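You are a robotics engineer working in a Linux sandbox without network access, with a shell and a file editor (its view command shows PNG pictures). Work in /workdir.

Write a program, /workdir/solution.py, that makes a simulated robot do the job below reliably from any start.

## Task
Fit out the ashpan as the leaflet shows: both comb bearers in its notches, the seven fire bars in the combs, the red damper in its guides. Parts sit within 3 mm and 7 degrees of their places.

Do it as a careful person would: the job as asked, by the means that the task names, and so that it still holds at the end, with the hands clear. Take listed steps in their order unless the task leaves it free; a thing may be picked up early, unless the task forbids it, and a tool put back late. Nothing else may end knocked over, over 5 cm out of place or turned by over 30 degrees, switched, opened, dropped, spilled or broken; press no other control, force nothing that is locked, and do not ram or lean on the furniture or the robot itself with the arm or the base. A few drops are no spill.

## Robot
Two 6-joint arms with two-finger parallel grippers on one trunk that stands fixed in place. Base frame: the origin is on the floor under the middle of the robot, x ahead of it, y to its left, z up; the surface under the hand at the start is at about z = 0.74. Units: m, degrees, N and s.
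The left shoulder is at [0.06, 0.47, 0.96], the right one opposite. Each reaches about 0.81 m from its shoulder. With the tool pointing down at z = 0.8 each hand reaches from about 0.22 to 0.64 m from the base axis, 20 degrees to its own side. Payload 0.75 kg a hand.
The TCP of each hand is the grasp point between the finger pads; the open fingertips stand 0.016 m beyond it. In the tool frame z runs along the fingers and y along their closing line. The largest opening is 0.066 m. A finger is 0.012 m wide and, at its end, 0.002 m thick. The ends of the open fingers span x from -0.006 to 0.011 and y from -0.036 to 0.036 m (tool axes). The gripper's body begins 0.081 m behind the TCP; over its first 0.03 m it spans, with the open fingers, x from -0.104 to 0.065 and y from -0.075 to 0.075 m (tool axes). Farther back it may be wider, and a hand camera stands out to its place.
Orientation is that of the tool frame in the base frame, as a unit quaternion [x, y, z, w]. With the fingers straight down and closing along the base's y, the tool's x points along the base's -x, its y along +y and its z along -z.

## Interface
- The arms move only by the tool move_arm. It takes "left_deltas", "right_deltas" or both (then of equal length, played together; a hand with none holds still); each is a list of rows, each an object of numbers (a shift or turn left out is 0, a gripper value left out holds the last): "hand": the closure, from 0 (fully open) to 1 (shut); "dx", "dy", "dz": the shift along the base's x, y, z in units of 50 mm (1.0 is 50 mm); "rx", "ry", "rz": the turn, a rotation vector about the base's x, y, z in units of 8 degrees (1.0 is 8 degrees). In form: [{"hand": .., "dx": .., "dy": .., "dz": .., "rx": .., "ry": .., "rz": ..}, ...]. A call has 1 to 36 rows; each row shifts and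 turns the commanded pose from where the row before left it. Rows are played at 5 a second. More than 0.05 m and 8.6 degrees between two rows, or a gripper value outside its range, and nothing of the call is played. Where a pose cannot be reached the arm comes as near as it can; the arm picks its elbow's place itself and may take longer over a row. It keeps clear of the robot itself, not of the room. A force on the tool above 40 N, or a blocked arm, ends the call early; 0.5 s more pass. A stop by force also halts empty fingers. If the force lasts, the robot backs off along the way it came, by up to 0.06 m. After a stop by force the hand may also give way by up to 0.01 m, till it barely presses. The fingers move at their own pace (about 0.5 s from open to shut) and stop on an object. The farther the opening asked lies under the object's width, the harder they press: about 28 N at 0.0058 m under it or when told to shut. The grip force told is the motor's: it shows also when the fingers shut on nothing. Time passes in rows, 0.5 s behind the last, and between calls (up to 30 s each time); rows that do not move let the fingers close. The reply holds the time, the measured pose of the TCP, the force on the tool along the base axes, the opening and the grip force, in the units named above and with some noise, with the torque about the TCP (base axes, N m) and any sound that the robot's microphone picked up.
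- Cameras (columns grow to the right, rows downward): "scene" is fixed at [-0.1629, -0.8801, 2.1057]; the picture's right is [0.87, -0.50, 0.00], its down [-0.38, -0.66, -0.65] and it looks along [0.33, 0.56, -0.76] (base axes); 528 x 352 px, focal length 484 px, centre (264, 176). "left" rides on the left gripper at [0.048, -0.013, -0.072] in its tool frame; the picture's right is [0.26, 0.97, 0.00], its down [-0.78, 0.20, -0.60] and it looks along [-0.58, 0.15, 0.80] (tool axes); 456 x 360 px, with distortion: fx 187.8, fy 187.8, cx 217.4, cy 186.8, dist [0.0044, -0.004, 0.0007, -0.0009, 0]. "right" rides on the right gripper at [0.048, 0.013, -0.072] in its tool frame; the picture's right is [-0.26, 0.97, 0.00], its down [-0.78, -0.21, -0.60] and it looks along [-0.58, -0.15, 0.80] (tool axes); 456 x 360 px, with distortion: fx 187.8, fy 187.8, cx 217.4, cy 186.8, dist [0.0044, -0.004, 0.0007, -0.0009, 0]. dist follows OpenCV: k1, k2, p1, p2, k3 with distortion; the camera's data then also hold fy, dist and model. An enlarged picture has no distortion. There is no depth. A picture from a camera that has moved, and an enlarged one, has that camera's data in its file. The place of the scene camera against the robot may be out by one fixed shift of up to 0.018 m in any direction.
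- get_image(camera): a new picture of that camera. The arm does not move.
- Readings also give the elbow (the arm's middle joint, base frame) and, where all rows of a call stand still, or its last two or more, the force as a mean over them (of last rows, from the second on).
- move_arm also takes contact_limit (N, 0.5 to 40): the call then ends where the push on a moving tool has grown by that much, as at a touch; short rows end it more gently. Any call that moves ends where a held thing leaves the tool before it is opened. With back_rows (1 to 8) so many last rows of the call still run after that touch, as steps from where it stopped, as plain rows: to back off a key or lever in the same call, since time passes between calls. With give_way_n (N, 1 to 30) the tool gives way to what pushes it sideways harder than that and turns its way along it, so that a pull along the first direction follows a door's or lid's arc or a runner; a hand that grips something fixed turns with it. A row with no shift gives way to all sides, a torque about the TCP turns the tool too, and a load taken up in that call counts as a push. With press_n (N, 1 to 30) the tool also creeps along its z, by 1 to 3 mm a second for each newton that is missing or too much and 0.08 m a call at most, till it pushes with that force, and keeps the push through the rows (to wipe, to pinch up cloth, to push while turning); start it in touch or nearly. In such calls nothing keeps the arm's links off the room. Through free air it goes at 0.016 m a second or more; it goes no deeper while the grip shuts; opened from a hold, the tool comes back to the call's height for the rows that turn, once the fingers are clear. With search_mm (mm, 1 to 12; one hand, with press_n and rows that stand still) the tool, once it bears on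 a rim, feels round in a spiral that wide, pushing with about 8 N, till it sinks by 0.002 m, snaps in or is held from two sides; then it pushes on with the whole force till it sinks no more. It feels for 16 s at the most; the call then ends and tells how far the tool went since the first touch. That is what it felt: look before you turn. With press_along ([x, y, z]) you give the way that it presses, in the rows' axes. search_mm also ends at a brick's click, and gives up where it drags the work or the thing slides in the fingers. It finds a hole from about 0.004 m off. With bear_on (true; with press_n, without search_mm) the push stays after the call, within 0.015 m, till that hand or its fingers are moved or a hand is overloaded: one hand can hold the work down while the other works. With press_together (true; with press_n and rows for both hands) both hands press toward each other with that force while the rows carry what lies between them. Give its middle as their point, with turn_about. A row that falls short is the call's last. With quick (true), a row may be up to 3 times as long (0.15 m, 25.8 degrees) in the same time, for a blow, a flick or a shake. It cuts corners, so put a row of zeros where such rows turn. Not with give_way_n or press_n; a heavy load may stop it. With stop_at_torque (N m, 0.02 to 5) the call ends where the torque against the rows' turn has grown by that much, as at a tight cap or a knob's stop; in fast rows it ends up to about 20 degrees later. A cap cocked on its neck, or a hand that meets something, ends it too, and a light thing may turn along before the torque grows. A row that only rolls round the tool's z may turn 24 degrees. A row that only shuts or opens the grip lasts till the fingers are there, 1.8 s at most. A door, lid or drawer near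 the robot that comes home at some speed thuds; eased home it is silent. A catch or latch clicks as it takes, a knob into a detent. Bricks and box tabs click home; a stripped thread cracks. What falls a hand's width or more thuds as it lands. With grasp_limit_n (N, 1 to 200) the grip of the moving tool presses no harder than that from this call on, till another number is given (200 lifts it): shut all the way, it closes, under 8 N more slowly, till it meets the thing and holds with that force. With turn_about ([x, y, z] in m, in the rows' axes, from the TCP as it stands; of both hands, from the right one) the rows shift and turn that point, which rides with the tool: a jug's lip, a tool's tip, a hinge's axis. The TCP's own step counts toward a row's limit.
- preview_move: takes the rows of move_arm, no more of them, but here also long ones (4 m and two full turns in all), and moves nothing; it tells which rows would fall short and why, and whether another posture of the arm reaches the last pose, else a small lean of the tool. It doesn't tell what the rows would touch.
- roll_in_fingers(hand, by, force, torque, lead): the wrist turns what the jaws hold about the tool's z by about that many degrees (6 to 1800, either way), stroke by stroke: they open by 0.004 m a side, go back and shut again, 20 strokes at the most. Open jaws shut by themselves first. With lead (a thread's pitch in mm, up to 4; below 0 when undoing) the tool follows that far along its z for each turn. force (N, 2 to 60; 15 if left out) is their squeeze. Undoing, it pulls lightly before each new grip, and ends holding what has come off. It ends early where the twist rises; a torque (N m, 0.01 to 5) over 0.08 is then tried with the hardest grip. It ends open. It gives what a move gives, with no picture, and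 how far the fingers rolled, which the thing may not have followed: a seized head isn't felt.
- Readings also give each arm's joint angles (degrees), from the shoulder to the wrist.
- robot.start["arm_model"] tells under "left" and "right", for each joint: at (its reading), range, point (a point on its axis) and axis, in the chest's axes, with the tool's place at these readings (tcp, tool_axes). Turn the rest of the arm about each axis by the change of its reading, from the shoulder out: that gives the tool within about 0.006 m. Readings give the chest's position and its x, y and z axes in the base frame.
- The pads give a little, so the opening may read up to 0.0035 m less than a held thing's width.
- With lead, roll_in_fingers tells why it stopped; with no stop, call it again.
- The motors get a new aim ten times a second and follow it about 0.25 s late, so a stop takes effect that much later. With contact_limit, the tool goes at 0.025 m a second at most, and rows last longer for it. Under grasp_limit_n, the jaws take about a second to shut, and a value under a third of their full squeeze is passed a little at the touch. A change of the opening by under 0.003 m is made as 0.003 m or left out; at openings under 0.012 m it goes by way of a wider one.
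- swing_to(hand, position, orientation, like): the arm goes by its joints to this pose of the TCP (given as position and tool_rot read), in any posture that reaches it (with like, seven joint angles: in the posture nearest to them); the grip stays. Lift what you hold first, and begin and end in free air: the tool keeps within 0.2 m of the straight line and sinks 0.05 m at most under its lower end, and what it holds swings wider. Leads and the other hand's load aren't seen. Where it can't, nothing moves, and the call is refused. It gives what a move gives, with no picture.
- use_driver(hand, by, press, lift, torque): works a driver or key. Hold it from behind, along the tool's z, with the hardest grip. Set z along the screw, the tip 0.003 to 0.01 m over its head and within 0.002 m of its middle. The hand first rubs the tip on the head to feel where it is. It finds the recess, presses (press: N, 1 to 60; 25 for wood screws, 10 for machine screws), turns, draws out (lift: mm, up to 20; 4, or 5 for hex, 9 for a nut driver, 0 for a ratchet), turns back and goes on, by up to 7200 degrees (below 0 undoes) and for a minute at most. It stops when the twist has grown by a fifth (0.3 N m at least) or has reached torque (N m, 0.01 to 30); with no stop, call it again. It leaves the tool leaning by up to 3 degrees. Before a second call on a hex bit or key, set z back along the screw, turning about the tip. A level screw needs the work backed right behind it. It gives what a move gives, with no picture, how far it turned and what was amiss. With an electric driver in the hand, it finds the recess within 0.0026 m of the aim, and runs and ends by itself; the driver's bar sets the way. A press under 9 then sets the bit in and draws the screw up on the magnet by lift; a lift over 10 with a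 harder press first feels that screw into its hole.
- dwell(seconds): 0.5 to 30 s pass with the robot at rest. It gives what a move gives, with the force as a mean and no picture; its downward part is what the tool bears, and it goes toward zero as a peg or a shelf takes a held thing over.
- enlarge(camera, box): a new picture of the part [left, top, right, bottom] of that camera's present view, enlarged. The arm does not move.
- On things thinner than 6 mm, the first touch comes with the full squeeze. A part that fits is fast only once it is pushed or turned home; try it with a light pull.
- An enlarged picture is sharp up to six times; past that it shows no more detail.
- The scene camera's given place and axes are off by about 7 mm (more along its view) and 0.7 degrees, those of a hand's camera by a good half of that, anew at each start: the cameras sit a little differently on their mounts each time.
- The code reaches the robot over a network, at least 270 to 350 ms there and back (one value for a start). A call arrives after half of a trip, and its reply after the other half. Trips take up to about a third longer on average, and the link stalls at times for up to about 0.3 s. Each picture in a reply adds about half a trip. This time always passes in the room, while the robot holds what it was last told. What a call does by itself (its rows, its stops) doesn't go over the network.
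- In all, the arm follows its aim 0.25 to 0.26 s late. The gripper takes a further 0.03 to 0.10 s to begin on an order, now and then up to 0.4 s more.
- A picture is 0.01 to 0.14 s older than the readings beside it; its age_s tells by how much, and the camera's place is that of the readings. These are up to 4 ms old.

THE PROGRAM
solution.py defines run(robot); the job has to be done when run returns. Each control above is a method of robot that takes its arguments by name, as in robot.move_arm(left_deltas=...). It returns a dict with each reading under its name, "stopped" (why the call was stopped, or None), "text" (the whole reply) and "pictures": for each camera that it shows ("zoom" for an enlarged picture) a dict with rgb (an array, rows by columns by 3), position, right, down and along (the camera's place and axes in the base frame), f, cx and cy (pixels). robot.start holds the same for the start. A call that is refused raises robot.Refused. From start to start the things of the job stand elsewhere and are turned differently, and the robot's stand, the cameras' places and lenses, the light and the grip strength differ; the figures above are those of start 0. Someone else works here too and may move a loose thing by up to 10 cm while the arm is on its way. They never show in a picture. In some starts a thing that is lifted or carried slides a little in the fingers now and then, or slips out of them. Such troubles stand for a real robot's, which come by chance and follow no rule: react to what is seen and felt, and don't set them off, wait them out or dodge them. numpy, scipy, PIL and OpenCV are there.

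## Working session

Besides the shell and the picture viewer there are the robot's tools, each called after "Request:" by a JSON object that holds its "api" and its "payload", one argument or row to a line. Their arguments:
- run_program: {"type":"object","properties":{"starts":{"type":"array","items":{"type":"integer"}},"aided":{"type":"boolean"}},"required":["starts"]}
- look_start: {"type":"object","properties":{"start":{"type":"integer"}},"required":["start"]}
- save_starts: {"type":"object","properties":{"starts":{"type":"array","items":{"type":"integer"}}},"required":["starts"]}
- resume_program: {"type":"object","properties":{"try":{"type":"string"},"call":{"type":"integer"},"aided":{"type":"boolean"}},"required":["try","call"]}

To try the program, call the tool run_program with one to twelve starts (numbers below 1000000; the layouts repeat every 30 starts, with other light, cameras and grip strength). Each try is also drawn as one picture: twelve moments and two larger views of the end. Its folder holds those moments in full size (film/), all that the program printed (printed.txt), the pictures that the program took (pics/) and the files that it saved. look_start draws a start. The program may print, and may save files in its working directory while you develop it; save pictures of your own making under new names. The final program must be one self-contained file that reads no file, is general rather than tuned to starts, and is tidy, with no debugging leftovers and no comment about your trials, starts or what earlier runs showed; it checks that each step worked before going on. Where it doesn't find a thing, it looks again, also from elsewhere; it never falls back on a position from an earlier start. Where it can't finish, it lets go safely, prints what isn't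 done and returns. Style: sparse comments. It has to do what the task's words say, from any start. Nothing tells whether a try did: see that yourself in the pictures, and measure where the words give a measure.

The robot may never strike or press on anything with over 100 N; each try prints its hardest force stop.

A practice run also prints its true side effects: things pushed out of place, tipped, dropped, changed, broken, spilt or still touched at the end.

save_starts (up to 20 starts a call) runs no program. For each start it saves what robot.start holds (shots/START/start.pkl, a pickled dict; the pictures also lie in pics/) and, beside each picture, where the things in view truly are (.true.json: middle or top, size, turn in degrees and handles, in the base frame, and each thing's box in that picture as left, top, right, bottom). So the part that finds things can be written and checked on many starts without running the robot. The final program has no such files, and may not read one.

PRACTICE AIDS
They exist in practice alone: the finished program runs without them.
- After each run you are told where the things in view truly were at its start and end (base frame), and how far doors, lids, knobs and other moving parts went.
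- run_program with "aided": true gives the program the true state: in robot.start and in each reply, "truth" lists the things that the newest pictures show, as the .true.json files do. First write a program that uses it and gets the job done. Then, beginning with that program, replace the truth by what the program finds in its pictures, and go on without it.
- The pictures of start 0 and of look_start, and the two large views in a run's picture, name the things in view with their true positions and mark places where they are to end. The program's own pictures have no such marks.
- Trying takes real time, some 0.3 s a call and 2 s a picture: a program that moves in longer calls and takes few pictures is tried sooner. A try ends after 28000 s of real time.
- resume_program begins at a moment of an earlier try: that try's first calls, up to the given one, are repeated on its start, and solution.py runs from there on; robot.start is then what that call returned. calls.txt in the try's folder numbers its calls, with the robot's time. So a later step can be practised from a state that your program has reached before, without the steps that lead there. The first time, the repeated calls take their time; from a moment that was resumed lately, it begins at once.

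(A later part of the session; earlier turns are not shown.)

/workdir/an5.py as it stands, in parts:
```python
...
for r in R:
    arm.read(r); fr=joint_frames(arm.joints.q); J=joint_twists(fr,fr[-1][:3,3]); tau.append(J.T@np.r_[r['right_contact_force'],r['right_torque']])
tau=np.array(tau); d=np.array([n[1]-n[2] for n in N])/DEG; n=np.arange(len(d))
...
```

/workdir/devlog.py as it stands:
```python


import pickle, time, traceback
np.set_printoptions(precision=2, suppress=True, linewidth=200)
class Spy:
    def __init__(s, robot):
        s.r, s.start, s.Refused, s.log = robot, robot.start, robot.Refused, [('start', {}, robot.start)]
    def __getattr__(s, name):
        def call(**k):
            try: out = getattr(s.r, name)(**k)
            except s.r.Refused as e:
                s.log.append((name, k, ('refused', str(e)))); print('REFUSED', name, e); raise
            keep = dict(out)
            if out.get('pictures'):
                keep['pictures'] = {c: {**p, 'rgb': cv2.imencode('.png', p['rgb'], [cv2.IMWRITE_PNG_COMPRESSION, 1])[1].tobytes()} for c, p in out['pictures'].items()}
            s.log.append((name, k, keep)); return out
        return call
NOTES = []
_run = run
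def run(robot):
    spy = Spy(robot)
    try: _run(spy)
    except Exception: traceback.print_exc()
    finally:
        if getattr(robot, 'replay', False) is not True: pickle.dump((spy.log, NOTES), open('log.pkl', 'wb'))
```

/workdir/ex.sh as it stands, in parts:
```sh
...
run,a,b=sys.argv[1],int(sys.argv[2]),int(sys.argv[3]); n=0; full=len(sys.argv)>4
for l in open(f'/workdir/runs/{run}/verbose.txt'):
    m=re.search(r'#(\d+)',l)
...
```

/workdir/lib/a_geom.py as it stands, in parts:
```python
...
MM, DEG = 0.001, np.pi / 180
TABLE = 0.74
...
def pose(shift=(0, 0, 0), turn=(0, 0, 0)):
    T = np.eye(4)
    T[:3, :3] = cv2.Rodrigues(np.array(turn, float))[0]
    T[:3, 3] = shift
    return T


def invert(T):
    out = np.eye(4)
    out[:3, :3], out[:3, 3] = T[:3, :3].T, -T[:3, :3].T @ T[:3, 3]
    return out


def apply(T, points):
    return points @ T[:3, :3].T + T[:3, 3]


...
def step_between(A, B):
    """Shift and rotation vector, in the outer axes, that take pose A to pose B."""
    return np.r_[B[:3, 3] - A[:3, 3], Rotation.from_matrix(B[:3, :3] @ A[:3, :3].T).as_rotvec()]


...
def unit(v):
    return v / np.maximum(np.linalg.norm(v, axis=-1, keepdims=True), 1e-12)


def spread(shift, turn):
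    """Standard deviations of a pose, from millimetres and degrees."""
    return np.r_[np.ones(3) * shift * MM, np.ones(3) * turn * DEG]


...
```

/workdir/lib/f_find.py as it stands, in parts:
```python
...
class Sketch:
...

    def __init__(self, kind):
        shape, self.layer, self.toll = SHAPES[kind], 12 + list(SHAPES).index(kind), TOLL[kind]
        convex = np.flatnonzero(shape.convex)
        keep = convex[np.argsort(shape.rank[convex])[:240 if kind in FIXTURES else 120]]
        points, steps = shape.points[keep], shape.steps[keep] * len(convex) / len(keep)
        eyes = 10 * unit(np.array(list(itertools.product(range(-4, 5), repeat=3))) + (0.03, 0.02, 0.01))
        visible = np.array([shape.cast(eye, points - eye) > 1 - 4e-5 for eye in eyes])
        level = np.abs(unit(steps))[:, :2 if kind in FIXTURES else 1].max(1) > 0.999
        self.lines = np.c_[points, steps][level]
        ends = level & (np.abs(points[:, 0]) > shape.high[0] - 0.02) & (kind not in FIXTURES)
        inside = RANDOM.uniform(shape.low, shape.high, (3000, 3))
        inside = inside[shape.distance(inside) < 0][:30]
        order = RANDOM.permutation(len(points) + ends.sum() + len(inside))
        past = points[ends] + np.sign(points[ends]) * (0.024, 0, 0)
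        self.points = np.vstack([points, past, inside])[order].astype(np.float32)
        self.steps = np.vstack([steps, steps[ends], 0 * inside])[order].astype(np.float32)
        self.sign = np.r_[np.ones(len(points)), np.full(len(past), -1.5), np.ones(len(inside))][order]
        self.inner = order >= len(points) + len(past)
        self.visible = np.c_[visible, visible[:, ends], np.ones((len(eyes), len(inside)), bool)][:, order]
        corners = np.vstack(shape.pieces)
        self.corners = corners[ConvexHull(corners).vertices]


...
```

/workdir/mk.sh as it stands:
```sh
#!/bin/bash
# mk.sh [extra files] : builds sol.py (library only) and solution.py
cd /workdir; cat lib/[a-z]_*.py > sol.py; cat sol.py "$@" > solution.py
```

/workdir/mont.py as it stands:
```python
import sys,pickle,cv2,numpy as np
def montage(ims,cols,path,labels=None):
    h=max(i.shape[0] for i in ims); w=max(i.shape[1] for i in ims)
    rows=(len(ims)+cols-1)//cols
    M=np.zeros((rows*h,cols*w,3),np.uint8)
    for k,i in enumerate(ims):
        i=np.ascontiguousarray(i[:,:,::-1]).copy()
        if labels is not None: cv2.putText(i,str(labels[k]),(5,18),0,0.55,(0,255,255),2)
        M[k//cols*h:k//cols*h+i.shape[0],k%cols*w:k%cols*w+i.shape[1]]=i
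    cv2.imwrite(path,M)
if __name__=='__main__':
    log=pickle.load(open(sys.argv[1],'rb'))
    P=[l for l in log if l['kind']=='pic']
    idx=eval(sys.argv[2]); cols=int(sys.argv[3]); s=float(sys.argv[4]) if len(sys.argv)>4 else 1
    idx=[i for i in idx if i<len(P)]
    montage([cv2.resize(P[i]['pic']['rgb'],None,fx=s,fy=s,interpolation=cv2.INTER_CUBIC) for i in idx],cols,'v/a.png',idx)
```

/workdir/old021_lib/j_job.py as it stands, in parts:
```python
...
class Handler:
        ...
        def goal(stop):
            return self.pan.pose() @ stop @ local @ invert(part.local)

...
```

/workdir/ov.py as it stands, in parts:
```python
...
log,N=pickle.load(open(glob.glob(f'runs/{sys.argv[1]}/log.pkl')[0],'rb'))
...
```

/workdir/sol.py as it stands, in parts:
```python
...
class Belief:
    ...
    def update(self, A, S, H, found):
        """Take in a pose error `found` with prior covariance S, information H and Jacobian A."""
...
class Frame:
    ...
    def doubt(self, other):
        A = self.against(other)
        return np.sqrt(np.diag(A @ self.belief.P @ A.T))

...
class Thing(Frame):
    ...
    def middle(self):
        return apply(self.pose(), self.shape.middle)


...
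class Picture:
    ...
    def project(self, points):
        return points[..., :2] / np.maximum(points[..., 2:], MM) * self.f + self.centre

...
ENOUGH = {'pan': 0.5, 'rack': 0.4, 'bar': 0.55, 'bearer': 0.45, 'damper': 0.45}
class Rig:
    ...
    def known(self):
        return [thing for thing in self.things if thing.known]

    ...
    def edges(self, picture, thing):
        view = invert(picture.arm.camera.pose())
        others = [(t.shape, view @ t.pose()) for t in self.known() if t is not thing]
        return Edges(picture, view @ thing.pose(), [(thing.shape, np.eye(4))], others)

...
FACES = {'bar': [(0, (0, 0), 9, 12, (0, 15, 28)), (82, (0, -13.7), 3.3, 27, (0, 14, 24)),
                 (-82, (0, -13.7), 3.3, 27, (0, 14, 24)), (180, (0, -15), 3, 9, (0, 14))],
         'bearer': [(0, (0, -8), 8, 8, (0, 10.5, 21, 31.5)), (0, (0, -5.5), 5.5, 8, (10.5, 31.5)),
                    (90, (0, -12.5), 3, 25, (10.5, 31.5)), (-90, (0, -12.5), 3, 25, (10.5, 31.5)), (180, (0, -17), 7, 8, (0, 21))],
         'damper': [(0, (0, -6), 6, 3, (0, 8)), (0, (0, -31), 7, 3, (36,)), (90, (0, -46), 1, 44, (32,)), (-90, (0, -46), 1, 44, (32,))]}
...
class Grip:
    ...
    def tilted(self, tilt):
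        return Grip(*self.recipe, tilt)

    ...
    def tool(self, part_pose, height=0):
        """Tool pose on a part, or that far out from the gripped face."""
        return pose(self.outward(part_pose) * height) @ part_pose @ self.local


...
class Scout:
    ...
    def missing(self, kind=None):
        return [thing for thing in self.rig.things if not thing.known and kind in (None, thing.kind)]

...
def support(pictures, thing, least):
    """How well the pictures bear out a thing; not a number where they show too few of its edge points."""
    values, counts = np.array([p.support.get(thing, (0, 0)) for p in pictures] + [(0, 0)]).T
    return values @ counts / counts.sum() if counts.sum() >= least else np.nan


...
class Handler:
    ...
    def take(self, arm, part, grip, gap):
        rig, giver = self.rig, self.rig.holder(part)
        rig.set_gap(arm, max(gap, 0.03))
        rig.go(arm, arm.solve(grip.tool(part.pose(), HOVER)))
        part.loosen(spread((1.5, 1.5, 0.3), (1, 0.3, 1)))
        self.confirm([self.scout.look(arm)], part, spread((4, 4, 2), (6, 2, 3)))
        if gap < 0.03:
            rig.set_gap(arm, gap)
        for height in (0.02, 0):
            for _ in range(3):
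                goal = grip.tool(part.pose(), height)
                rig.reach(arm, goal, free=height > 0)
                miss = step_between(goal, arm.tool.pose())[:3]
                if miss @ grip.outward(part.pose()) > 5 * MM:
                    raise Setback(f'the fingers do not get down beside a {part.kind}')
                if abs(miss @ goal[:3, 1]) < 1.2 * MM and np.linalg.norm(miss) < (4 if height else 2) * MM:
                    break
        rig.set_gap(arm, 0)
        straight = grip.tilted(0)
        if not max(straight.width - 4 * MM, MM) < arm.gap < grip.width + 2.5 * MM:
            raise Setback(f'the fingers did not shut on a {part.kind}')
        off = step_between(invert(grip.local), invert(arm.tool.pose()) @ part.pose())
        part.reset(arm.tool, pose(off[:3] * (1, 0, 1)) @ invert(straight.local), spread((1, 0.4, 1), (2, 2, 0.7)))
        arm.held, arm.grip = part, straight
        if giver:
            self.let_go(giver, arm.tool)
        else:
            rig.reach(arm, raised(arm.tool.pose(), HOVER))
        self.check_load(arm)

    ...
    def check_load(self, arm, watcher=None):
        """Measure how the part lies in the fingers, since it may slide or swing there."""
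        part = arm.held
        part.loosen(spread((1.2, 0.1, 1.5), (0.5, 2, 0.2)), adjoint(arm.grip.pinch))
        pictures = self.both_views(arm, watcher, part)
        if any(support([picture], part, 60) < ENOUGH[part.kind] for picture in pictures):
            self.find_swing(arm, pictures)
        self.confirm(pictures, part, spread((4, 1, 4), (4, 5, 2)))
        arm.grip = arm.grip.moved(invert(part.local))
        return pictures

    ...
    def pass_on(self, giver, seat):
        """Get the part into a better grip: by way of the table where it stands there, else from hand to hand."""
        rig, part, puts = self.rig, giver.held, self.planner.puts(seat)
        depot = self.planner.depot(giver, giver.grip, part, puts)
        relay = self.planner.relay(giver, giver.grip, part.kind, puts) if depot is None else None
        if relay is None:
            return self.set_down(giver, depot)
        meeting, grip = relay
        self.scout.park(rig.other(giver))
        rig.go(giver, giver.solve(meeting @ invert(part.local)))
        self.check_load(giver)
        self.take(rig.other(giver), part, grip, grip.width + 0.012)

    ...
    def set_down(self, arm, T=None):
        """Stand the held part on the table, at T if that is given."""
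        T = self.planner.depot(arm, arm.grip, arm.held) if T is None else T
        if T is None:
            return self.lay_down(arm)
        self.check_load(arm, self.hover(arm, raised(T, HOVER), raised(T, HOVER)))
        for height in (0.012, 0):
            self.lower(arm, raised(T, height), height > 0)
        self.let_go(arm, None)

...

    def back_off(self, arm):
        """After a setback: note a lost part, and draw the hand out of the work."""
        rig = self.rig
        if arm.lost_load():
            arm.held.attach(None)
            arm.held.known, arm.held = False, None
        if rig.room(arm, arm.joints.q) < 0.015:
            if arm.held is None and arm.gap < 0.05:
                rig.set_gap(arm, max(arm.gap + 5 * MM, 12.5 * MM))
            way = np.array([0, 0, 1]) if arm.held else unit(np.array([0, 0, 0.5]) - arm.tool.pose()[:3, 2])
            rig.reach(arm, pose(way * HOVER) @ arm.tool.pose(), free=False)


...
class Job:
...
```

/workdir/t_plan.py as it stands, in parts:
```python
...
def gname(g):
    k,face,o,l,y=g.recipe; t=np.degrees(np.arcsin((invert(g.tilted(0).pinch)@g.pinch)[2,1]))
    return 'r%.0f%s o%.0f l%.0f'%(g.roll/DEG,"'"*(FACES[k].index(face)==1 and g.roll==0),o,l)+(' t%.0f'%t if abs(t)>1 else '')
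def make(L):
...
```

```bash
cd /workdir && cat > dev_hooks.py <<'EOF'

import builtins, time, resource
Job.MOST_SETBACKS=4
VERB=open('verbose.txt','w')
def say(*a):
    builtins.print(*a); builtins.print('!!',*a,file=VERB,flush=True)
def note(*a,**k): builtins.print(*a,file=VERB,flush=True)
STATE={'job':None}
def ncall(): return len(STATE['job'].rig.robot.log)-1
def print(*a): say('#%d'%ncall(),*[str(x)[:110] for x in a])
def draw(pic,rig,scale=1.3):
    im=cv2.resize((pic.rgb*np.where(pic.free,1,.75)[:,:,None]).astype(np.uint8),None,fx=scale,fy=scale,interpolation=cv2.INTER_CUBIC)
    now,pic.arm.joints.q=pic.arm.joints.q,pic.q
    for t in rig.things:
        if t.known:
            e=rig.edges(pic,t); col=(0,255,0) if pic.support.get(t,(0,))[0]>=ENOUGH[t.kind] else (255,0,255)
            for u in pic.project(apply(invert(pic.arm.camera.pose())@t.pose(),e.points))*scale: im[int(u[1]),int(u[0])]=col
    pic.arm.joints.q=now
    return im
def name_of(t): return t.kind[:3]+str(STATE['job'].rig.things.index(t))
def hook(cls,name,after,before=None):
    f=getattr(cls,name)
    def g(self,*a,**k):
        if before: before(self,*a,**k)
        out=f(self,*a,**k)
        if after: after(self,out,*a,**k)
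        return out
    setattr(cls,name,g)
hook(Job,'__init__',lambda j,o,r: STATE.update(job=j))
def keep(pic,rig):
    NOTES.append(('look',pic.n,cv2.imencode('.jpg',draw(pic,rig)[:,:,::-1],[1,90])[1].tobytes(),[(t.kind,t.pose(),t.known) for t in rig.things]))
hook(Rig,'snap',lambda r,pic,*a: setattr(pic,'n',ncall()))
def held_note(tag):
    for h in STATE['job'].rig.arms:
        if h.held:
            g=h.grip.tilted(0)
            note('      held %s'%tag,step_between(np.eye(4),invert(g.pinch)@g.local@h.held.local@g.pinch)/spread(1,1),'doubt',h.held.doubt(h.tool)/spread(1,1))
def after_look(sc,pic,arm,*a,**k):
    if sc.rig.known(): keep(pic,sc.rig)
    note('  #%d look'%pic.n,arm.side[0]+'z'*(pic.zoom-1),' '.join('%s:%.2f'%(name_of(t),s[0]) for t,s in pic.support.items()))
hook(Scout,'look',after_look)
def rpy(T): return Rotation.from_matrix(T[:3,:3]).as_euler('xyz',degrees=True).round()
def after_adopt(sc,new,finder,kinds,least):
    for t in new: note('  adopt',least,name_of(t),(t.middle()/MM).round(),rpy(t.pose()))
hook(Scout,'adopt',after_adopt)
def after_search(sc,o,pics,*a):
    note('  searched; missing',[t.kind for t in sc.missing()],'cpu %.0f'%time.process_time(),'mem',resource.getrusage(0).ru_maxrss//1000)
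    for p in pics[1:24:2]: keep(p,sc.rig)
hook(Scout,'search',after_search)
def before_review(sc,pics,things):
    note('  review',' '.join('%s:%.2f'%(name_of(t),support(pics,t,200)) for t in things))
hook(Scout,'review',None,before_review)
def after_reach(rig,o,arm,goal,*a,**k):
    r=rig.robot.log[-1][2]; note('  #%d reach'%ncall(),arm.side[0],'z %.1f'%((goal[2,3]-TABLE)/MM),'miss',step_between(goal,arm.tool.pose())[:3]/MM,'F',np.array(r[arm.side+'_contact_force']),'gap %.1f'%(arm.gap/MM))
hook(Rig,'reach',after_reach)
def after_gap(rig,out,arm,gap):
    r=rig.robot.log[-1][2]; note('  #%d gap'%ncall(),arm.side[0],'%.1f -> %.1f'%(gap/MM,arm.gap/MM),r[arm.side+'_grasp_force'],'t',r['time'])
hook(Rig,'set_gap',after_gap)
def gname(g):
    k,face,o,l,y=g.recipe; t=np.degrees(np.arcsin((invert(g.tilted(0).pinch)@g.pinch)[2,1]))
    return 'r%.0f%s o%.0f l%.0f'%(g.roll/DEG,"'"*(FACES[k].index(face)==1 and g.roll==0),o,l)+(' t%.0f'%t if abs(t)>1 else '')
hook(Handler,'take',None,lambda h,arm,part,grip,gap: note('TAKE #%d'%ncall(),name_of(part),arm.side,gname(grip),'gap %.0f'%(gap/MM),(part.middle()/MM).round(),rpy(part.pose())))
def seat_err(p,seat): return min((step_between(np.eye(4),invert(seat.pan.pose()@l@pose(p.shape.middle))@p.pose()@pose(p.shape.middle))/spread(1,1) for l in seat.locals),key=lambda v:np.abs(v[3:]).sum())
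def before_put(h,arm,seat,local): STATE['put']=arm.held,seat; note('PUT #%d'%ncall(),seat.name,arm.side)
def after_put(h,out,arm,seat,local):
    p=STATE.pop('put')[0]; note('  SEATED',seat.name,seat_err(p,seat),'doubt',p.doubt(seat.pan)/spread(1,1))
hook(Handler,'put',after_put,before_put)
def after_load(h,o,arm,*a):
    held_note('')
    if 'put' in STATE: note('      to seat',seat_err(*STATE['put']))
hook(Handler,'check_load',after_load)
hook(Handler,'find_swing',lambda h,o,arm,pics: note('      swing found',[round(p.support.get(arm.held,(0,))[0],2) for p in pics]))
for nm in ('pass_on','set_down','lay_down','back_off'):
    hook(Handler,nm,None,lambda h,arm,*a,nm=nm: (nm!='back_off' or STATE['job'].calibrated) and (STATE.pop('put',None),note(nm.upper(),'#%d'%ncall(),arm.side)))
hook(Scout,'watch',lambda sc,o,arm,T,shape: note('  watch',o and (unit(apply(T,shape.middle)-arm.camera.pose()[:3,3])@T[:3,:3],round(np.linalg.norm(apply(T,shape.middle)-arm.camera.pose()[:3,3]),2))))
def after_finish(job,o):
    for seat in job.scout.seats:
        e=[seat_err(p,seat) for p in job.rig.known() if p.kind==seat.kind]
        if e: note('FINAL',seat.name,min(e,key=lambda v:np.abs(v[:3]).sum()))
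    note('cpu %.0f'%time.process_time(),'mem',resource.getrusage(0).ru_maxrss//1000)
hook(Job,'finish',after_finish)
EOF
cat replay.py; cat ex.sh; cat ov.py; cat lib/f_find.py
```

```text
from sol import *
from layouts import LAYOUTS
exec(open('/workdir/dev_truth.py').read())
import pickle,time,sys,glob
from mont import montage
np.set_printoptions(precision=2,suppress=True,linewidth=200)
def decode(r):
    r=dict(r); r['pictures']={c:{**p,'rgb':cv2.imdecode(np.frombuffer(p['rgb'],np.uint8),1)} for c,p in r['pictures'].items()}; return r
class Replay:
    def __init__(s,run):
        s.log,s.notes=pickle.load(open(glob.glob(f'/workdir/runs/{run}/log.pkl')[0],'rb')); s.start=s.log[0][2]; s.i=0
    def get_image(s,**k): return decode(s.log[s.i][2])
    enlarge=get_image
    def steps(s,rig,upto=10**9):
        for s.i,(name,k,r) in enumerate(s.log[:upto]):
            if name in('move_arm','swing_to') and isinstance(r,dict):
                q=[a.joints.q for a in rig.arms]; rig.read(r)
                for a,q0 in zip(rig.arms,q): a.joints.loosen(np.full(6,0.04*DEG*np.sqrt(np.abs(a.joints.q-q0).max())))
            if name in('get_image','enlarge'): yield s.i,rig.arms[k['camera']=='right']
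def overlay(pic,items,scale=1.3,cam=None):
    im=cv2.resize((255*(pic.rgb/255.)**.7*np.where(pic.free,1,.75)[:,:,None]).astype(np.uint8),None,fx=scale,fy=scale,interpolation=cv2.INTER_CUBIC)
    view=invert(pic.arm.pose_at(pic.q)@pic.arm.camera.local if cam is None else cam)
    for kind,T,col in items:
        e=Edges(pic,view@T,[(SHAPES[kind],np.eye(4))],[(SHAPES[k],view@U) for k,U,_ in items if U is not T])
        for u in pic.project(apply(view@T,e.points))*scale: im[int(u[1]),int(u[0])]=col
    return im

class Seq:
    """replays calls in order"""
    class Refused(Exception): pass
    def __init__(s,run):
        s.log,s.notes=pickle.load(open(glob.glob(f'/workdir/runs/{run}/log.pkl')[0],'rb')); s.start=s.log[0][2]; s.i=0
    def __getattr__(s,name):
        def call(**k):
            s.i+=1; n,_,r=s.log[s.i]; assert n==name,(s.i,n,name)
            return decode(r) if r.get('pictures') else r
        return call
def err(t,truth,gauge):
    best=None
    for k,T in truth:
        if k==t.kind:
            for F in (np.eye(4),HALF_TURN) if k!='pan' else (np.eye(4),):
                d=step_between(np.eye(4),invert(gauge@T@F)@t.pose())/spread(1,1)
                c=np.linalg.norm(d[:3])+abs(d[5])
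                if best is None or c<best[0]: best=c,d
    return best[1]
#!/bin/bash
# ex.sh RUN FROM TO : verbose lines between call numbers, compact
python - "$@" <<'P'
import sys,re
run,a,b=sys.argv[1],int(sys.argv[2]),int(sys.argv[3]); n=0; full=len(sys.argv)>4
for l in open(f'/workdir/runs/{run}/verbose.txt'):
    m=re.search(r'#(\d+)',l)
    if m: n=int(m.group(1))
    if a<=n<=b and (full or (' look ' not in l and 'held off' not in l)): print(re.sub(r' +',' ',l.rstrip())[:200])
P
import sys,pickle,cv2,glob,numpy as np
from mont import montage
log,N=pickle.load(open(glob.glob(f'runs/{sys.argv[1]}/log.pkl')[0],'rb'))
L={n[1]:n for n in N if n[0]=='look'}; want=eval(sys.argv[2])
L=[L[k] for k in want if k in L][:12]
montage([cv2.imdecode(np.frombuffer(n[2],np.uint8),1)[:,:,::-1] for n in L],3 if len(L)<=9 else 4,'v/a.png',[n[1] for n in L])


# ---------------------------------------------------------------- finding things

# How things rest when level: roll about the long axis in degrees, and height of the lowest point over the table in mm.
RESTS = {'pan': [(0, 0)], 'rack': [(0, 0)], 'bar': [(0, 0), (0, 10), (0, 10), (82, 0), (82, 28), (0, 34)],
         'bearer': [(0, 0), (0, 22), (90, 0), (90, 28)], 'damper': [(0, 8), (0, 8), (90, 0), (90, 8)]}
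FIXTURES = 'pan', 'rack'
COARSE, FINE = 2.2, 1.1
TOLL = {'pan': 0, 'rack': 0.2, 'bar': 0.2, 'bearer': 0.08, 'damper': 0.15}
MOST_ROLL = {'pan': 0, 'rack': 0, 'bar': 180, 'bearer': 115, 'damper': 115}


def poses(shifts, turns):
    T = np.tile(np.eye(4), (len(shifts), 1, 1))
    T[:, :3, :3], T[:, :3, 3] = turns, shifts
    return T


class Sketch:
    """A coarse model, quick to try at many poses: points on edges, past their ends, and inside for the colour."""

    def __init__(self, kind):
        shape, self.layer, self.toll = SHAPES[kind], 12 + list(SHAPES).index(kind), TOLL[kind]
        convex = np.flatnonzero(shape.convex)
        keep = convex[np.argsort(shape.rank[convex])[:240 if kind in FIXTURES else 120]]
        points, steps = shape.points[keep], shape.steps[keep] * len(convex) / len(keep)
        eyes = 10 * unit(np.array(list(itertools.product(range(-4, 5), repeat=3))) + (0.03, 0.02, 0.01))
        visible = np.array([shape.cast(eye, points - eye) > 1 - 4e-5 for eye in eyes])
        level = np.abs(unit(steps))[:, :2 if kind in FIXTURES else 1].max(1) > 0.999
        self.lines = np.c_[points, steps][level]
        ends = level & (np.abs(points[:, 0]) > shape.high[0] - 0.02) & (kind not in FIXTURES)
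        inside = RANDOM.uniform(shape.low, shape.high, (3000, 3))
        inside = inside[shape.distance(inside) < 0][:30]
        order = RANDOM.permutation(len(points) + ends.sum() + len(inside))
        past = points[ends] + np.sign(points[ends]) * (0.024, 0, 0)
        self.points = np.vstack([points, past, inside])[order].astype(np.float32)
        self.steps = np.vstack([steps, steps[ends], 0 * inside])[order].astype(np.float32)
        self.sign = np.r_[np.ones(len(points)), np.full(len(past), -1.5), np.ones(len(inside))][order]
        self.inner = order >= len(points) + len(past)
        self.visible = np.c_[visible, visible[:, ends], np.ones((len(eyes), len(inside)), bool)][:, order]
        corners = np.vstack(shape.pieces)
        self.corners = corners[ConvexHull(corners).vertices]


SKETCHES = {kind: Sketch(kind) for kind in SHAPES}


class Clues:
    """What one picture offers to a search: straight segments, and odds for edges of each direction and for colours."""

    def __init__(self, picture):
        self.picture = picture
        self.begin([])
        gx, gy = (cv2.Sobel(picture.log, -1, *order) / 8 for order in ((1, 0), (0, 1)))
        distances = [self.distance_to_edges(gx, gy, k * np.pi / 12) for k in range(12)]
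        colours = self.colour_odds()
        self.odds = {blur: (40 * np.array([self.edge_odds(d, blur * picture.zoom ** 0.7) for d in distances] + colours)).astype(np.int8)
                     for blur in (COARSE, FINE)}
        grey = picture.log.mean(2), picture.log[..., 0] - picture.log[..., 1] + 4
        found = [cv2.createLineSegmentDetector().detect(np.clip((g - 3.2) * 100, 0, 255).astype(np.uint8))[0] for g in grey]
        ends = np.vstack([np.zeros((0, 1, 4))] + [f for f in found if f is not None]).reshape(-1, 2, 2) + 0.5
        self.segments = ends[np.linalg.norm(ends[:, 1] - ends[:, 0], axis=1) > 12]

    @staticmethod
    def distance_to_edges(gx, gy, angle):
        c, s = np.cos(angle), np.sin(angle)
        y, x = np.mgrid[-3:4, -3:4]
        kernel = np.exp(-0.5 * ((c * x + s * y) / 0.4) ** 2 - 0.5 * ((c * y - s * x) / 1.5) ** 2)
        across, along = (np.linalg.norm(cv2.filter2D(g.astype(np.float32), -1, kernel / kernel.sum()), axis=2)
                         for g in (c * gx + s * gy, c * gy - s * gx))
        ridge = across >= cv2.dilate(across, ((np.abs(c * y - s * x) < 0.5) & (np.hypot(x, y) < 1.5)).astype(np.uint8))
        edge = ridge & (across > 0.025) & (across > 3 * along)
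        return cv2.distanceTransform((~edge).astype(np.uint8), cv2.DIST_L2, 3)

    def edge_odds(self, distance, blur):
        """How much a pixel speaks for a model edge; in clutter, where anything would match, little."""
        near = np.exp(-0.5 * (distance / blur) ** 2)
        return np.log(0.3 + 0.7 * near / np.maximum(cv2.blur(near, (25 * self.picture.zoom,) * 2), 0.15))

    def colour_odds(self):
        """Colours count against the bare table, which takes out the camera's cast."""
        picture = self.picture
        tone = cv2.blur(picture.log, (2, 2)) @ np.array([[1, 1, 1 / 3], [0, -1, 1 / 3], [-1, 0, 1 / 3]])
        spots = apply(invert(self.camera), np.mgrid[0.24:0.6:0.01, -0.33:0.55:0.01, TABLE:TABLE + 0.5].reshape(3, -1).T)
        u, v = picture.project(spots[picture.shows(spots)]).astype(int).T
        if len(u) < 30:
            return [np.zeros(picture.free.shape)] * len(SHAPES)
        sample = tone[v, u]
        yellow, red, light = (tone - np.median(sample[sample[:, 2] >= np.percentile(sample[:, 2], 60)], 0)).transpose(2, 0, 1)
        fits = {'pan': (yellow < -0.1) & (light < 0), 'rack': (yellow > -0.05) & (light < -0.15),
                'bar': (yellow < -0.05) & (light < 0.05) & (light > -1.5), 'damper': red > 0.1,
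                'bearer': ((np.abs(yellow) > 0.04) | (np.abs(light) > 0.25)) & (red < 0.2)}
        return [np.where(fits[kind], 0.1 if kind == 'bearer' else 0.4, -1.5) for kind in SHAPES]

    def begin(self, things):
        """Take the camera's place as it is now believed, and note what the known things cover."""
        picture = self.picture
        self.camera = picture.arm.pose_at(picture.q) @ picture.arm.camera.local
        self.depth = np.where(picture.free, np.inf, 0).astype(np.float32)
        self.depth[[0, 1, 2, -3, -2, -1]] = self.depth[:, [0, 1, 2, -3, -2, -1]] = 0
        self.explained = (~picture.free).astype(np.uint8)
        for thing in things:
            self.cover(thing)

    def rays(self, pixels):
        flat = (pixels - self.picture.centre) / self.picture.f
        return np.concatenate([flat, np.ones_like(flat[..., :1])], -1)

    def cover(self, thing):
        T = invert(thing.pose()) @ self.camera
        grid = np.mgrid[1:self.picture.size[0]:2, 1:self.picture.size[1]:2].T
        depth = thing.shape.cast(T[:3, 3], self.rays(grid).reshape(-1, 3) @ T[:3, :3].T).reshape(grid.shape[:2])
        depth = cv2.erode(np.kron(depth, np.ones((2, 2))).astype(np.float32), np.ones((3, 3), np.uint8))
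        self.depth = np.minimum(self.depth, depth - 4 * MM)
        points = apply(invert(T), Edges(self.picture, invert(T), [(thing.shape, np.eye(4))], []).points)
        for u in self.picture.project(points).astype(int).tolist():
            cv2.circle(self.explained, u, 1 + self.picture.zoom, 1, -1)

    def leads(self):
        """For each segment: the eye, the rays through both ends, and how much of it is not yet explained."""
        t = np.linspace(0.05, 0.95, 10)[:, None, None]
        u = np.clip((self.segments[:, 0] * t + self.segments[:, 1] * (1 - t)).astype(int), 0, self.picture.size - 1)
        fresh = 1 - self.explained[u[..., 1], u[..., 0]].mean(0)
        rays = self.rays(self.segments) @ self.camera[:3, :3].T
        weight = np.linalg.norm(self.segments[:, 1] - self.segments[:, 0], axis=1) * fresh * (fresh > 0.3)
        return np.c_[np.tile(self.camera[:3, 3], (len(rays), 1)), rays.reshape(-1, 6), weight]

    def score(self, sketch, T, blur, count=None):
        """The evidence for each pose, over the pixels of edge that the model shows there."""
        out, picture, inner = np.zeros(len(T)), self.picture, sketch.inner[:count]
        V = (invert(self.camera) @ T).astype(np.float32)
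        near = (V[:, 2, 3] < 0.55) & (np.abs(V[:, :2, 3]) < V[:, 2:3, 3] * 1.25 + 0.1).all(1)
        R, shift = V[near, :3, :3], V[near, :3, 3:]
        P, D = R @ sketch.points[:count].T + shift, R @ sketch.steps[:count].T
        z = np.maximum(P[:, 2], 0.01)
        x, y = P[:, 0] / z, P[:, 1] / z
        dx, dy = D[:, 0] - x * D[:, 2], D[:, 1] - y * D[:, 2]
        u = np.clip(x * picture.f + picture.centre[0], 0, picture.size[0] - 1).astype(int)
        v = np.clip(y * picture.f + picture.centre[1], 0, picture.size[1] - 1).astype(int)
        eye = -R.transpose(0, 2, 1) @ P
        eye = np.rint(4 * eye / np.abs(eye).max(1, keepdims=True) + 4).astype(int)
        shown = sketch.visible[eye[:, 0] * 81 + eye[:, 1] * 9 + eye[:, 2], np.arange(len(inner))] & (self.depth[v, u] > z)
        length = (np.hypot(dx, dy) + 8 * MM * inner) / np.maximum(z, 0.15) * picture.f * shown * (z > 0.03)
        layer = np.where(inner, sketch.layer, np.rint(np.arctan2(dx, -dy) / np.pi * 12).astype(int) % 12)
        gain = self.odds[blur][layer, v, u] * sketch.sign[:count] / 40
        gain = np.where(((self.explained[v, u] > 0) & ~inner) | (sketch.sign[:count] < 0), np.minimum(gain, 0), gain)
        out[near] = (length * (gain - sketch.toll * (sketch.sign[:count] > 0))).sum(1)
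        return out


class Finder:
    """Looks for things of a kind anywhere on the table, in several pictures at once."""

    def __init__(self, pictures, known):
        for picture in pictures:
            picture.clues = picture.clues or Clues(picture)
            picture.clues.begin(known)
        self.clues = [picture.clues for picture in pictures]

    def add(self, thing):
        for clues in self.clues:
            clues.cover(thing)

    def evidence(self, kind, T, blur=FINE, count=None):
        return sum(clues.score(SKETCHES[kind], T, blur, count) for clues in self.clues)

    def guesses(self, kind, n, askew):
        """Poses that lay a long edge of the model along a segment; askew, the thing may lie anyhow."""
        sketch, leads = SKETCHES[kind], np.vstack([clues.leads() for clues in self.clues])
        leads = leads[(leads[:, [5, 8]] < -0.2).all(1) & (leads[:, 9] > 0)]
        if not len(leads):
            return np.zeros((0, 4, 4))
        lead, line = RANDOM.choice(leads, n, p=leads[:, 9] / leads[:, 9].sum()), RANDOM.choice(sketch.lines, n)
        odd = RANDOM.random((3, n)) < np.array([[0.2 + 0.7 * askew], [0.6 * askew], [0.5 * askew]]) * (kind not in FIXTURES)
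        roll, level = RANDOM.choice(RESTS[kind], n).T
        level = np.where(odd[0], RANDOM.uniform(0, 65, n), level) * MM
        roll = np.where(odd[1], RANDOM.uniform(0, MOST_ROLL[kind], n), roll) * DEG * RANDOM.choice((-1, 1), n)
        rest = Rotation.from_euler('zx', np.c_[np.arctan2(line[:, 4], line[:, 3]) + RANDOM.choice((0, np.pi), n), roll])
        corners, point = rest.as_matrix() @ sketch.corners.T, rest.apply(line[:, :3])
        low, high = corners.min(2), corners.max(2)
        height = TABLE + level + point[:, 2] - low[:, 2]
        a, b = (lead[:, :3] + ray * ((h - lead[:, 2]) / ray[:, 2])[:, None]
                for ray, h in ((lead[:, 3:6], height), (lead[:, 6:9], height + odd[2] * RANDOM.normal(0, 0.02, n))))
        slack, way = high[:, 0] - low[:, 0] - np.linalg.norm(b - a, axis=1), unit(b - a)
        point[:, 0] = low[:, 0] + slack * np.clip(RANDOM.uniform(-0.6, 1.6, n), 0, 1)
        turn = Rotation.from_euler('yz', np.c_[-np.arcsin(way[:, 2]), np.arctan2(way[:, 1], way[:, 0])])
        T = poses(a - turn.apply(point), (turn * rest).as_matrix())
        return T[(slack > -0.02) & self.on_table(kind, T)]

    @staticmethod
    def on_table(kind, T):
        lowest = (T[:, 2, :3] @ SKETCHES[kind].corners.T).min(1) + T[:, 2, 3] - TABLE
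        return (T[:, 0, 3] > 0.15) & (T[:, 0, 3] < 0.8) & (np.abs(T[:, 1, 3]) < 0.7) & (lowest > -0.004) & (lowest < 0.075)

    def candidates(self, kind, askew, extra=()):
        """The best poses, far enough apart, each improved by random steps; best first."""
        T = self.guesses(kind, 20000, askew)
        T = T[np.argsort(-self.evidence(kind, T, COARSE, 40))[:1200]]
        T = T[np.argsort(-self.evidence(kind, T, COARSE))]
        picked = list(extra)
        for U in T:
            if len(picked) < 24 + len(extra) and all(np.linalg.norm((U - V)[:3, 3]) > 0.008 or
                                                     np.abs(np.abs(U) - np.abs(V)).max() > 0.3 for V in picked):
                picked.append(U)
        T, fixture = np.array(picked).reshape(-1, 4, 4), kind in FIXTURES
        sigma = np.r_[spread((3, 3, 3 * (askew or not fixture)), np.array([1.5 if fixture else 8, 1.5, 1.5]) * askew), 1.5 * DEG]
        for blur in 6 * [COARSE] + 4 * [FINE] if len(T) else ():
            steps = RANDOM.normal(size=(24 * len(T), 7)) * sigma * (RANDOM.random((24 * len(T), 7)) < 0.5) * blur / 2.5
            steps[::24] = 0
            old, wobble = np.repeat(T, 24, 0), Rotation.from_rotvec(steps[:, 3:6]).as_matrix()
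            tries = poses(old[:, :3, 3] + steps[:, :3], Rotation.from_euler('z', steps[:, 6:]).as_matrix() @ old[:, :3, :3] @ wobble)
            merit = self.evidence(kind, tries, blur) - 1e4 * ~(fixture | self.on_table(kind, tries))
            T = tries[merit.reshape(-1, 24).argmax(1) + 24 * np.arange(len(T))]
        return T[np.argsort(-self.evidence(kind, T))]
```

```bash
cd /workdir && ./mk.sh dev_hooks.py devlog.py && python -c "import solution" && python -m pyflakes sol.py 2>&1 | head
```

```text
python3.13: No module named pyflakes
```

Request:
{"api": "run_program", "payload": {
  "starts": [0,3,11,14,15,21]
}}

```text
start 0: the program did not end by itself; ended at 111 s after 77 calls; force stops 0; side effects: none; picture: runs/021_start0/film.png
truly, at the start (base frame, m): ashpan middle [0.384, 0.011, 0.765], turned -97.0 degrees; comb bearer middle [0.395, -0.207, 0.775], turned 0.0 degrees; comb bearer middle [0.395, -0.24, 0.775], turned 0.0 degrees; fire bar middle [0.395, 0.263, 0.764], turned 0.0 degrees; fire bar middle [0.395, 0.23, 0.764], turned 0.0 degrees; fire bar middle [0.395, 0.197, 0.764], turned 0.0 degrees; fire bar middle [0.31, 0.365, 0.754], turned 143.0 degrees; fire bar middle [0.395, 0.131, 0.764], turned 0.0 degrees; fire bar middle [0.395, -0.141, 0.764], turned 0.0 degrees; fire bar middle [0.395, -0.174, 0.764], turned 0.0 degrees; damper slide middle [0.395, -0.273, 0.782], turned 0.0 degrees
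truly, at the end (base frame, m): ashpan middle [0.384, 0.011, 0.765], turned -97.0 degrees; comb bearer middle [0.395, -0.207, 0.775], turned 0.0 degrees; comb bearer middle [0.395, -0.24, 0.775], turned 0.0 degrees; fire bar middle [0.395, 0.263, 0.764], turned 0.0 degrees; fire bar middle [0.395, 0.23, 0.764], turned 0.0 degrees; fire bar middle [0.395, 0.197, 0.764], turned 0.0 degrees; fire bar middle [0.31, 0.365, 0.754], turned 143.0 degrees; fire bar middle [0.395, 0.131, 0.764], turned 0.0 degrees; fire bar middle [0.395, -0.141, 0.764], turned 0.0 degrees; fire bar middle [0.395, -0.174, 0.764], turned 0.0 degrees; damper slide middle [0.395, -0.273, 0.782], turned 0.0 degrees; scrap tray middle [0.575, 0.57, 0.754], turned -90.0 degrees; firegrate leaflet middle [0.798, 0.029, 0.873], turned -79.0 degrees

start 3: the program ran to its end; ended at 732 s after 409 calls; force stops 0; side effects: none; picture: runs/021_start3/film.png
truly, at the start (base frame, m): ashpan middle [0.474, 0.045, 0.765], turned -172.0 degrees; comb bearer middle [0.445, -0.157, 0.775], turned 0.0 degrees; comb bearer middle [0.445, -0.19, 0.775], turned 0.0 degrees; fire bar middle [0.501, 0.434, 0.754], turned -43.0 degrees; fire bar middle [0.445, 0.28, 0.764], turned 0.0 degrees; fire bar middle [0.445, 0.247, 0.764], turned 0.0 degrees; fire bar middle [0.445, 0.214, 0.764], turned 0.0 degrees; fire bar middle [0.445, 0.181, 0.764], turned 0.0 degrees; fire bar middle [0.445, -0.091, 0.764], turned 0.0 degrees; fire bar middle [0.445, -0.124, 0.764], turned 0.0 degrees; damper slide middle [0.445, -0.223, 0.782], turned 0.0 degrees
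truly, at the end (base frame, m): ashpan middle [0.474, 0.045, 0.765], turned -172.0 degrees; comb bearer middle [0.467, 0.106, 0.782], turned -173.0 degrees; comb bearer middle [0.484, -0.023, 0.782], turned 7.0 degrees; fire bar middle [0.539, 0.049, 0.788], turned 97.0 degrees; fire bar middle [0.518, 0.047, 0.788], turned 98.0 degrees; fire bar middle [0.476, 0.04, 0.788], turned 98.0 degrees; fire bar middle [0.455, 0.04, 0.788], turned 98.0 degrees; fire bar middle [0.497, 0.044, 0.788], turned -82.0 degrees; fire bar middle [0.434, 0.036, 0.788], turned 98.0 degrees; fire bar middle [0.413, 0.032, 0.788], turned 97.0 degrees; damper slide middle [0.462, 0.134, 0.778], turned -172.0 degrees; scrap tray middle [0.625, 0.62, 0.754], turned -90.0 degrees
#409 All parts are in their places.

start 11: the program ran to its end; ended at 298 s after 129 calls; force stops 0; side effects: none; picture: runs/021_start11/film.png
truly, at the start (base frame, m): ashpan middle [0.501, 0.043, 0.765], turned -79.0 degrees; comb bearer middle [0.525, -0.252, 0.752], turned 175.0 degrees; comb bearer middle [0.445, -0.19, 0.775], turned 0.0 degrees; fire bar middle [0.445, 0.313, 0.764], turned 0.0 degrees; fire bar middle [0.445, 0.28, 0.764], turned 0.0 degrees; fire bar middle [0.385, 0.406, 0.754], turned 5.0 degrees; fire bar middle [0.445, 0.214, 0.764], turned 0.0 degrees; fire bar middle [0.445, 0.181, 0.764], turned 0.0 degrees; fire bar middle [0.445, -0.091, 0.764], turned 0.0 degrees; fire bar middle [0.445, -0.124, 0.764], turned 0.0 degrees; damper slide middle [0.445, -0.223, 0.782], turned 0.0 degrees
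truly, at the end (base frame, m): ashpan middle [0.501, 0.043, 0.765], turned -79.0 degrees; comb bearer middle [0.525, -0.252, 0.752], turned 175.0 degrees; comb bearer middle [0.442, 0.03, 0.782], turned 101.0 degrees; fire bar middle [0.445, 0.313, 0.764], turned 0.0 degrees; fire bar middle [0.445, 0.28, 0.764], turned 0.0 degrees; fire bar middle [0.385, 0.406, 0.754], turned 5.0 degrees; fire bar middle [0.445, 0.214, 0.764], turned 0.0 degrees; fire bar middle [0.445, 0.181, 0.764], turned 0.0 degrees; fire bar middle [0.445, -0.091, 0.764], turned 0.0 degrees; fire bar middle [0.445, -0.124, 0.764], turned 0.0 degrees; damper slide middle [0.445, -0.223, 0.782], turned 0.0 degrees; scrap tray middle [0.625, 0.62, 0.754], turned -90.0 degrees
#96 Looking again: no grip takes a bearer to its seat
#108 Looking again: no grip takes a bearer to its seat
#118 Looking again: no grip takes a bearer to its seat
#128 Looking again: no grip takes a bearer to its seat
#129 Not done: comb bearer 2, fire bar 1, fire bar 2, fire bar 3, fire bar 4, fire bar 5, fire bar 6, fire bar 7, d

start 14: the program ran to its end; ended at 756 s after 427 calls; force stops 0; side effects: none; picture: runs/021_start14/film.png
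truly, at the start (base frame, m): ashpan middle [0.458, 0.009, 0.765], turned 102.0 degrees; comb bearer middle [0.395, -0.207, 0.775], turned 0.0 degrees; comb bearer middle [0.403, -0.309, 0.752], turned 177.0 degrees; fire bar middle [0.395, 0.263, 0.764], turned 0.0 degrees; fire bar middle [0.536, 0.365, 0.754], turned -32.0 degrees; fire bar middle [0.395, 0.197, 0.764], turned 0.0 degrees; fire bar middle [0.395, 0.164, 0.764], turned 0.0 degrees; fire bar middle [0.395, 0.131, 0.764], turned 0.0 degrees; fire bar middle [0.395, -0.141, 0.764], turned 0.0 degrees; fire bar middle [0.395, -0.174, 0.764], turned 0.0 degrees; damper slide middle [0.395, -0.273, 0.782], turned 0.0 degrees; firegrate leaflet middle [0.731, 0.095, 0.873], turned -91.0 degrees
truly, at the end (base frame, m): ashpan middle [0.458, 0.009, 0.765], turned 102.0 degrees; comb bearer middle [0.519, 0.021, 0.782], turned 102.0 degrees; comb bearer middle [0.391, -0.007, 0.782], turned 103.0 degrees; fire bar middle [0.455, 0.006, 0.788], turned -168.0 degrees; fire bar middle [0.441, 0.069, 0.788], turned 12.0 degrees; fire bar middle [0.461, -0.014, 0.788], turned -168.0 degrees; fire bar middle [0.446, 0.047, 0.788], turned -168.0 degrees; fire bar middle [0.449, 0.027, 0.788], turned -168.0 degrees; fire bar middle [0.47, -0.054, 0.788], turned -168.0 degrees; fire bar middle [0.465, -0.034, 0.788], turned -168.0 degrees; damper slide middle [0.546, 0.027, 0.778], turned -78.0 degrees; scrap tray middle [0.575, 0.57, 0.754], turned -90.0 degrees
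#338 Looking again: a move was stopped: stopped in row 5 (right hand): the held thing left the tool; the commanded pose is now the
#427 All parts are in their places.

start 15: the program ran to its end; ended at 896 s after 508 calls; force stops 0; side effects: none; picture: runs/021_start15/film.png
truly, at the start (base frame, m): ashpan middle [0.449, 0.082, 0.765], turned -116.0 degrees; comb bearer middle [0.345, -0.107, 0.775], turned 0.0 degrees; comb bearer middle [0.345, -0.14, 0.775], turned 0.0 degrees; fire bar middle [0.345, 0.363, 0.764], turned 0.0 degrees; fire bar middle [0.455, 0.437, 0.754], turned 20.0 degrees; fire bar middle [0.345, 0.297, 0.764], turned 0.0 degrees; fire bar middle [0.345, 0.264, 0.764], turned 0.0 degrees; fire bar middle [0.345, 0.231, 0.764], turned 0.0 degrees; fire bar middle [0.385, -0.208, 0.754], turned 2.0 degrees; fire bar middle [0.345, -0.074, 0.764], turned 0.0 degrees; damper slide middle [0.345, -0.173, 0.782], turned 0.0 degrees
truly, at the end (base frame, m): ashpan middle [0.449, 0.082, 0.765], turned -116.0 degrees; comb bearer middle [0.394, 0.11, 0.782], turned -116.0 degrees; comb bearer middle [0.51, 0.052, 0.782], turned -116.0 degrees; fire bar middle [0.462, 0.1, 0.788], turned -27.0 degrees; fire bar middle [0.471, 0.119, 0.788], turned -26.0 degrees; fire bar middle [0.452, 0.082, 0.788], turned 154.0 degrees; fire bar middle [0.443, 0.063, 0.788], turned 154.0 degrees; fire bar middle [0.48, 0.138, 0.788], turned -26.0 degrees; fire bar middle [0.385, -0.208, 0.754], turned 2.0 degrees; fire bar middle [0.433, 0.043, 0.788], turned -26.0 degrees; damper slide middle [0.345, -0.173, 0.782], turned 0.0 degrees; scrap tray middle [0.525, 0.67, 0.754], turned -90.0 degrees
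#183 Looking again: a move was stopped: stopped in row 4 (left hand): the held thing left the tool; the commanded pose is now the 
#259 Looking again: a move was stopped: stopped in row 5 (left hand): the held thing left the tool; the commanded pose is now the 
#437 Looking again: no bar is in sight
#507 Looking again: no bar is in sight
#508 Not done: fire bar 7, damper

start 21: the program ran to its end; ended at 651 s after 373 calls; force stops 0; side effects: none; picture: runs/021_start21/film.png
truly, at the start (base frame, m): ashpan middle [0.454, 0.047, 0.765], turned -102.0 degrees; comb bearer middle [0.445, -0.157, 0.775], turned 0.0 degrees; comb bearer middle [0.457, -0.257, 0.752], turned -174.0 degrees; fire bar middle [0.357, 0.356, 0.754], turned -178.0 degrees; fire bar middle [0.445, 0.28, 0.764], turned 0.0 degrees; fire bar middle [0.445, 0.247, 0.764], turned 0.0 degrees; fire bar middle [0.445, 0.214, 0.764], turned 0.0 degrees; fire bar middle [0.445, 0.181, 0.764], turned 0.0 degrees; fire bar middle [0.445, -0.091, 0.764], turned 0.0 degrees; fire bar middle [0.445, -0.124, 0.764], turned 0.0 degrees; damper slide middle [0.445, -0.223, 0.782], turned 0.0 degrees
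truly, at the end (base frame, m): ashpan middle [0.454, 0.047, 0.765], turned -102.0 degrees; comb bearer middle [0.521, 0.032, 0.782], turned 78.0 degrees; comb bearer middle [0.394, 0.061, 0.782], turned 78.0 degrees; fire bar middle [0.471, 0.109, 0.788], turned -13.0 degrees; fire bar middle [0.466, 0.088, 0.788], turned 167.0 degrees; fire bar middle [0.462, 0.068, 0.788], turned 167.0 degrees; fire bar middle [0.454, 0.026, 0.788], turned 167.0 degrees; fire bar middle [0.459, 0.047, 0.788], turned -13.0 degrees; fire bar middle [0.45, 0.006, 0.788], turned -13.0 degrees; fire bar middle [0.445, -0.015, 0.788], turned -12.0 degrees; damper slide middle [0.367, 0.066, 0.778], turned -102.0 degrees; scrap tray middle [0.625, 0.62, 0.754], turned -90.0 degrees
#373 All parts are in their places.
```

```bash
cd /workdir; ls runs/021_start0; cat runs/021_start0/printed.txt; tail -5 runs/021_start0/verbose.txt | cut -c1-200; tail -3 runs/021_start0/calls.txt | cut -c1-200; for s in 3 14 15 21 11; do grep -h "cpu" runs/021_start$s/verbose.txt | cut -c1-120; echo; done
```

```text
calls.txt
film
film.png
pics
printed.txt
solution.py
verbose.txt
  adopt 1500 bar8 [396. 203. 764.] [0. 0. 2.]
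  adopt 1500 bar9 [395. 236. 763.] [0. 0. 2.]
  adopt 1500 bar10 [394. 269. 763.] [0. 0. 2.]
  adopt 1500 bar11 [306. 368. 753.] [  0.   0. -35.]
  adopt 1500 dam12 [ 411. -267.  782.] [   0.    0. -179.]
75 110.3 s move_arm
76 110.6 s get_image
77 111.0 s enlarge
  searched; missing [] cpu 66 mem 743
cpu 98 mem 743

  searched; missing [] cpu 68 mem 773
  searched; missing [] cpu 97 mem 773
cpu 103 mem 773

  searched; missing ['bar'] cpu 97 mem 741
  searched; missing ['bar'] cpu 112 mem 741
  searched; missing ['bar'] cpu 152 mem 741
  searched; missing ['bar'] cpu 157 mem 741
  searched; missing ['bar'] cpu 197 mem 741
  searched; missing ['bar'] cpu 214 mem 741
  searched; missing ['bar'] cpu 258 mem 780
cpu 259 mem 780

  searched; missing [] cpu 74 mem 739
cpu 101 mem 739

  searched; missing [] cpu 83 mem 733
  searched; missing [] cpu 104 mem 733
  searched; missing [] cpu 122 mem 733
  searched; missing [] cpu 139 mem 733
cpu 152 mem 733
```

```bash
cd /workdir && dmesg 2>/dev/null | tail -3; cat /sys/fs/cgroup/memory.events 2>/dev/null; cat /sys/fs/cgroup/memory.max 2>/dev/null; free -m; for s in 0 3 11 14 15 21; do echo $s; ls -l --time-style=full-iso runs/021_start$s/pics | awk 'NR==2{a=$7} END{print a,$7,NR}'; ls -l --time-style=full-iso runs/021_start$s | awk '{print $7,$9}' | tr '\n' ' '; echo; done; df -h /workdir | tail -1; du -sh runs
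```

```text
               total        used        free      shared  buff/cache   available
Mem:            3984         337        3576          13         297        3646
Swap:              0           0           0
0
00:00:00.000000000 00:00:00.000000000 103
  00:00:00.000000000 calls.txt 11:19:37.191403119 film 00:00:00.000000000 film.png 11:16:00.058617318 pics 11:11:39.969023768 printed.txt 11:11:39.439441799 solution.py 11:17:01.675396560 verbose.txt 
3
00:00:00.000000000 00:00:00.000000000 361
  00:00:00.000000000 calls.txt 11:45:17.747468097 film 00:00:00.000000000 film.png 11:44:24.859465867 log.pkl 11:44:18.884739762 pics 11:44:24.823465865 printed.txt 11:12:29.173439661 solution.py 11:44:24.831465865 verbose.txt 
11
00:00:00.000000000 00:00:00.000000000 151
  00:00:00.000000000 calls.txt 11:27:54.823424109 film 00:00:00.000000000 film.png 11:27:25.499422872 log.pkl 11:26:41.612836643 pics 11:27:25.483422871 printed.txt 11:11:45.803430671 solution.py 11:27:25.491422871 verbose.txt 
14
00:00:00.000000000 00:00:00.000000000 383
  00:00:00.000000000 calls.txt 11:47:00.451472429 film 00:00:00.000000000 film.png 11:46:07.267470186 log.pkl 11:46:00.474619735 pics 11:46:07.231470184 printed.txt 11:11:46.794842280 solution.py 11:46:07.239470185 verbose.txt 
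15
00:00:00.000000000 00:00:00.000000000 533
  00:00:00.000000000 calls.txt 11:51:05.071482747 film 00:00:00.000000000 film.png 11:50:03.487480149 log.pkl 11:48:39.909055321 pics 11:50:03.435480147 printed.txt 11:11:45.924584867 solution.py 11:50:03.443480148 verbose.txt 
21
00:00:00.000000000 00:00:00.000000000 355
  00:00:00.000000000 calls.txt 11:40:53.711456961 film 00:00:00.000000000 film.png 11:40:03.363454837 log.pkl 11:39:56.343537368 pics 11:40:03.327454836 printed.txt 11:12:36.768603314 solution.py 11:40:03.339454836 verbose.txt 
/dev/vda        252G  5.4G   76G   7% /
3.4G	runs
```

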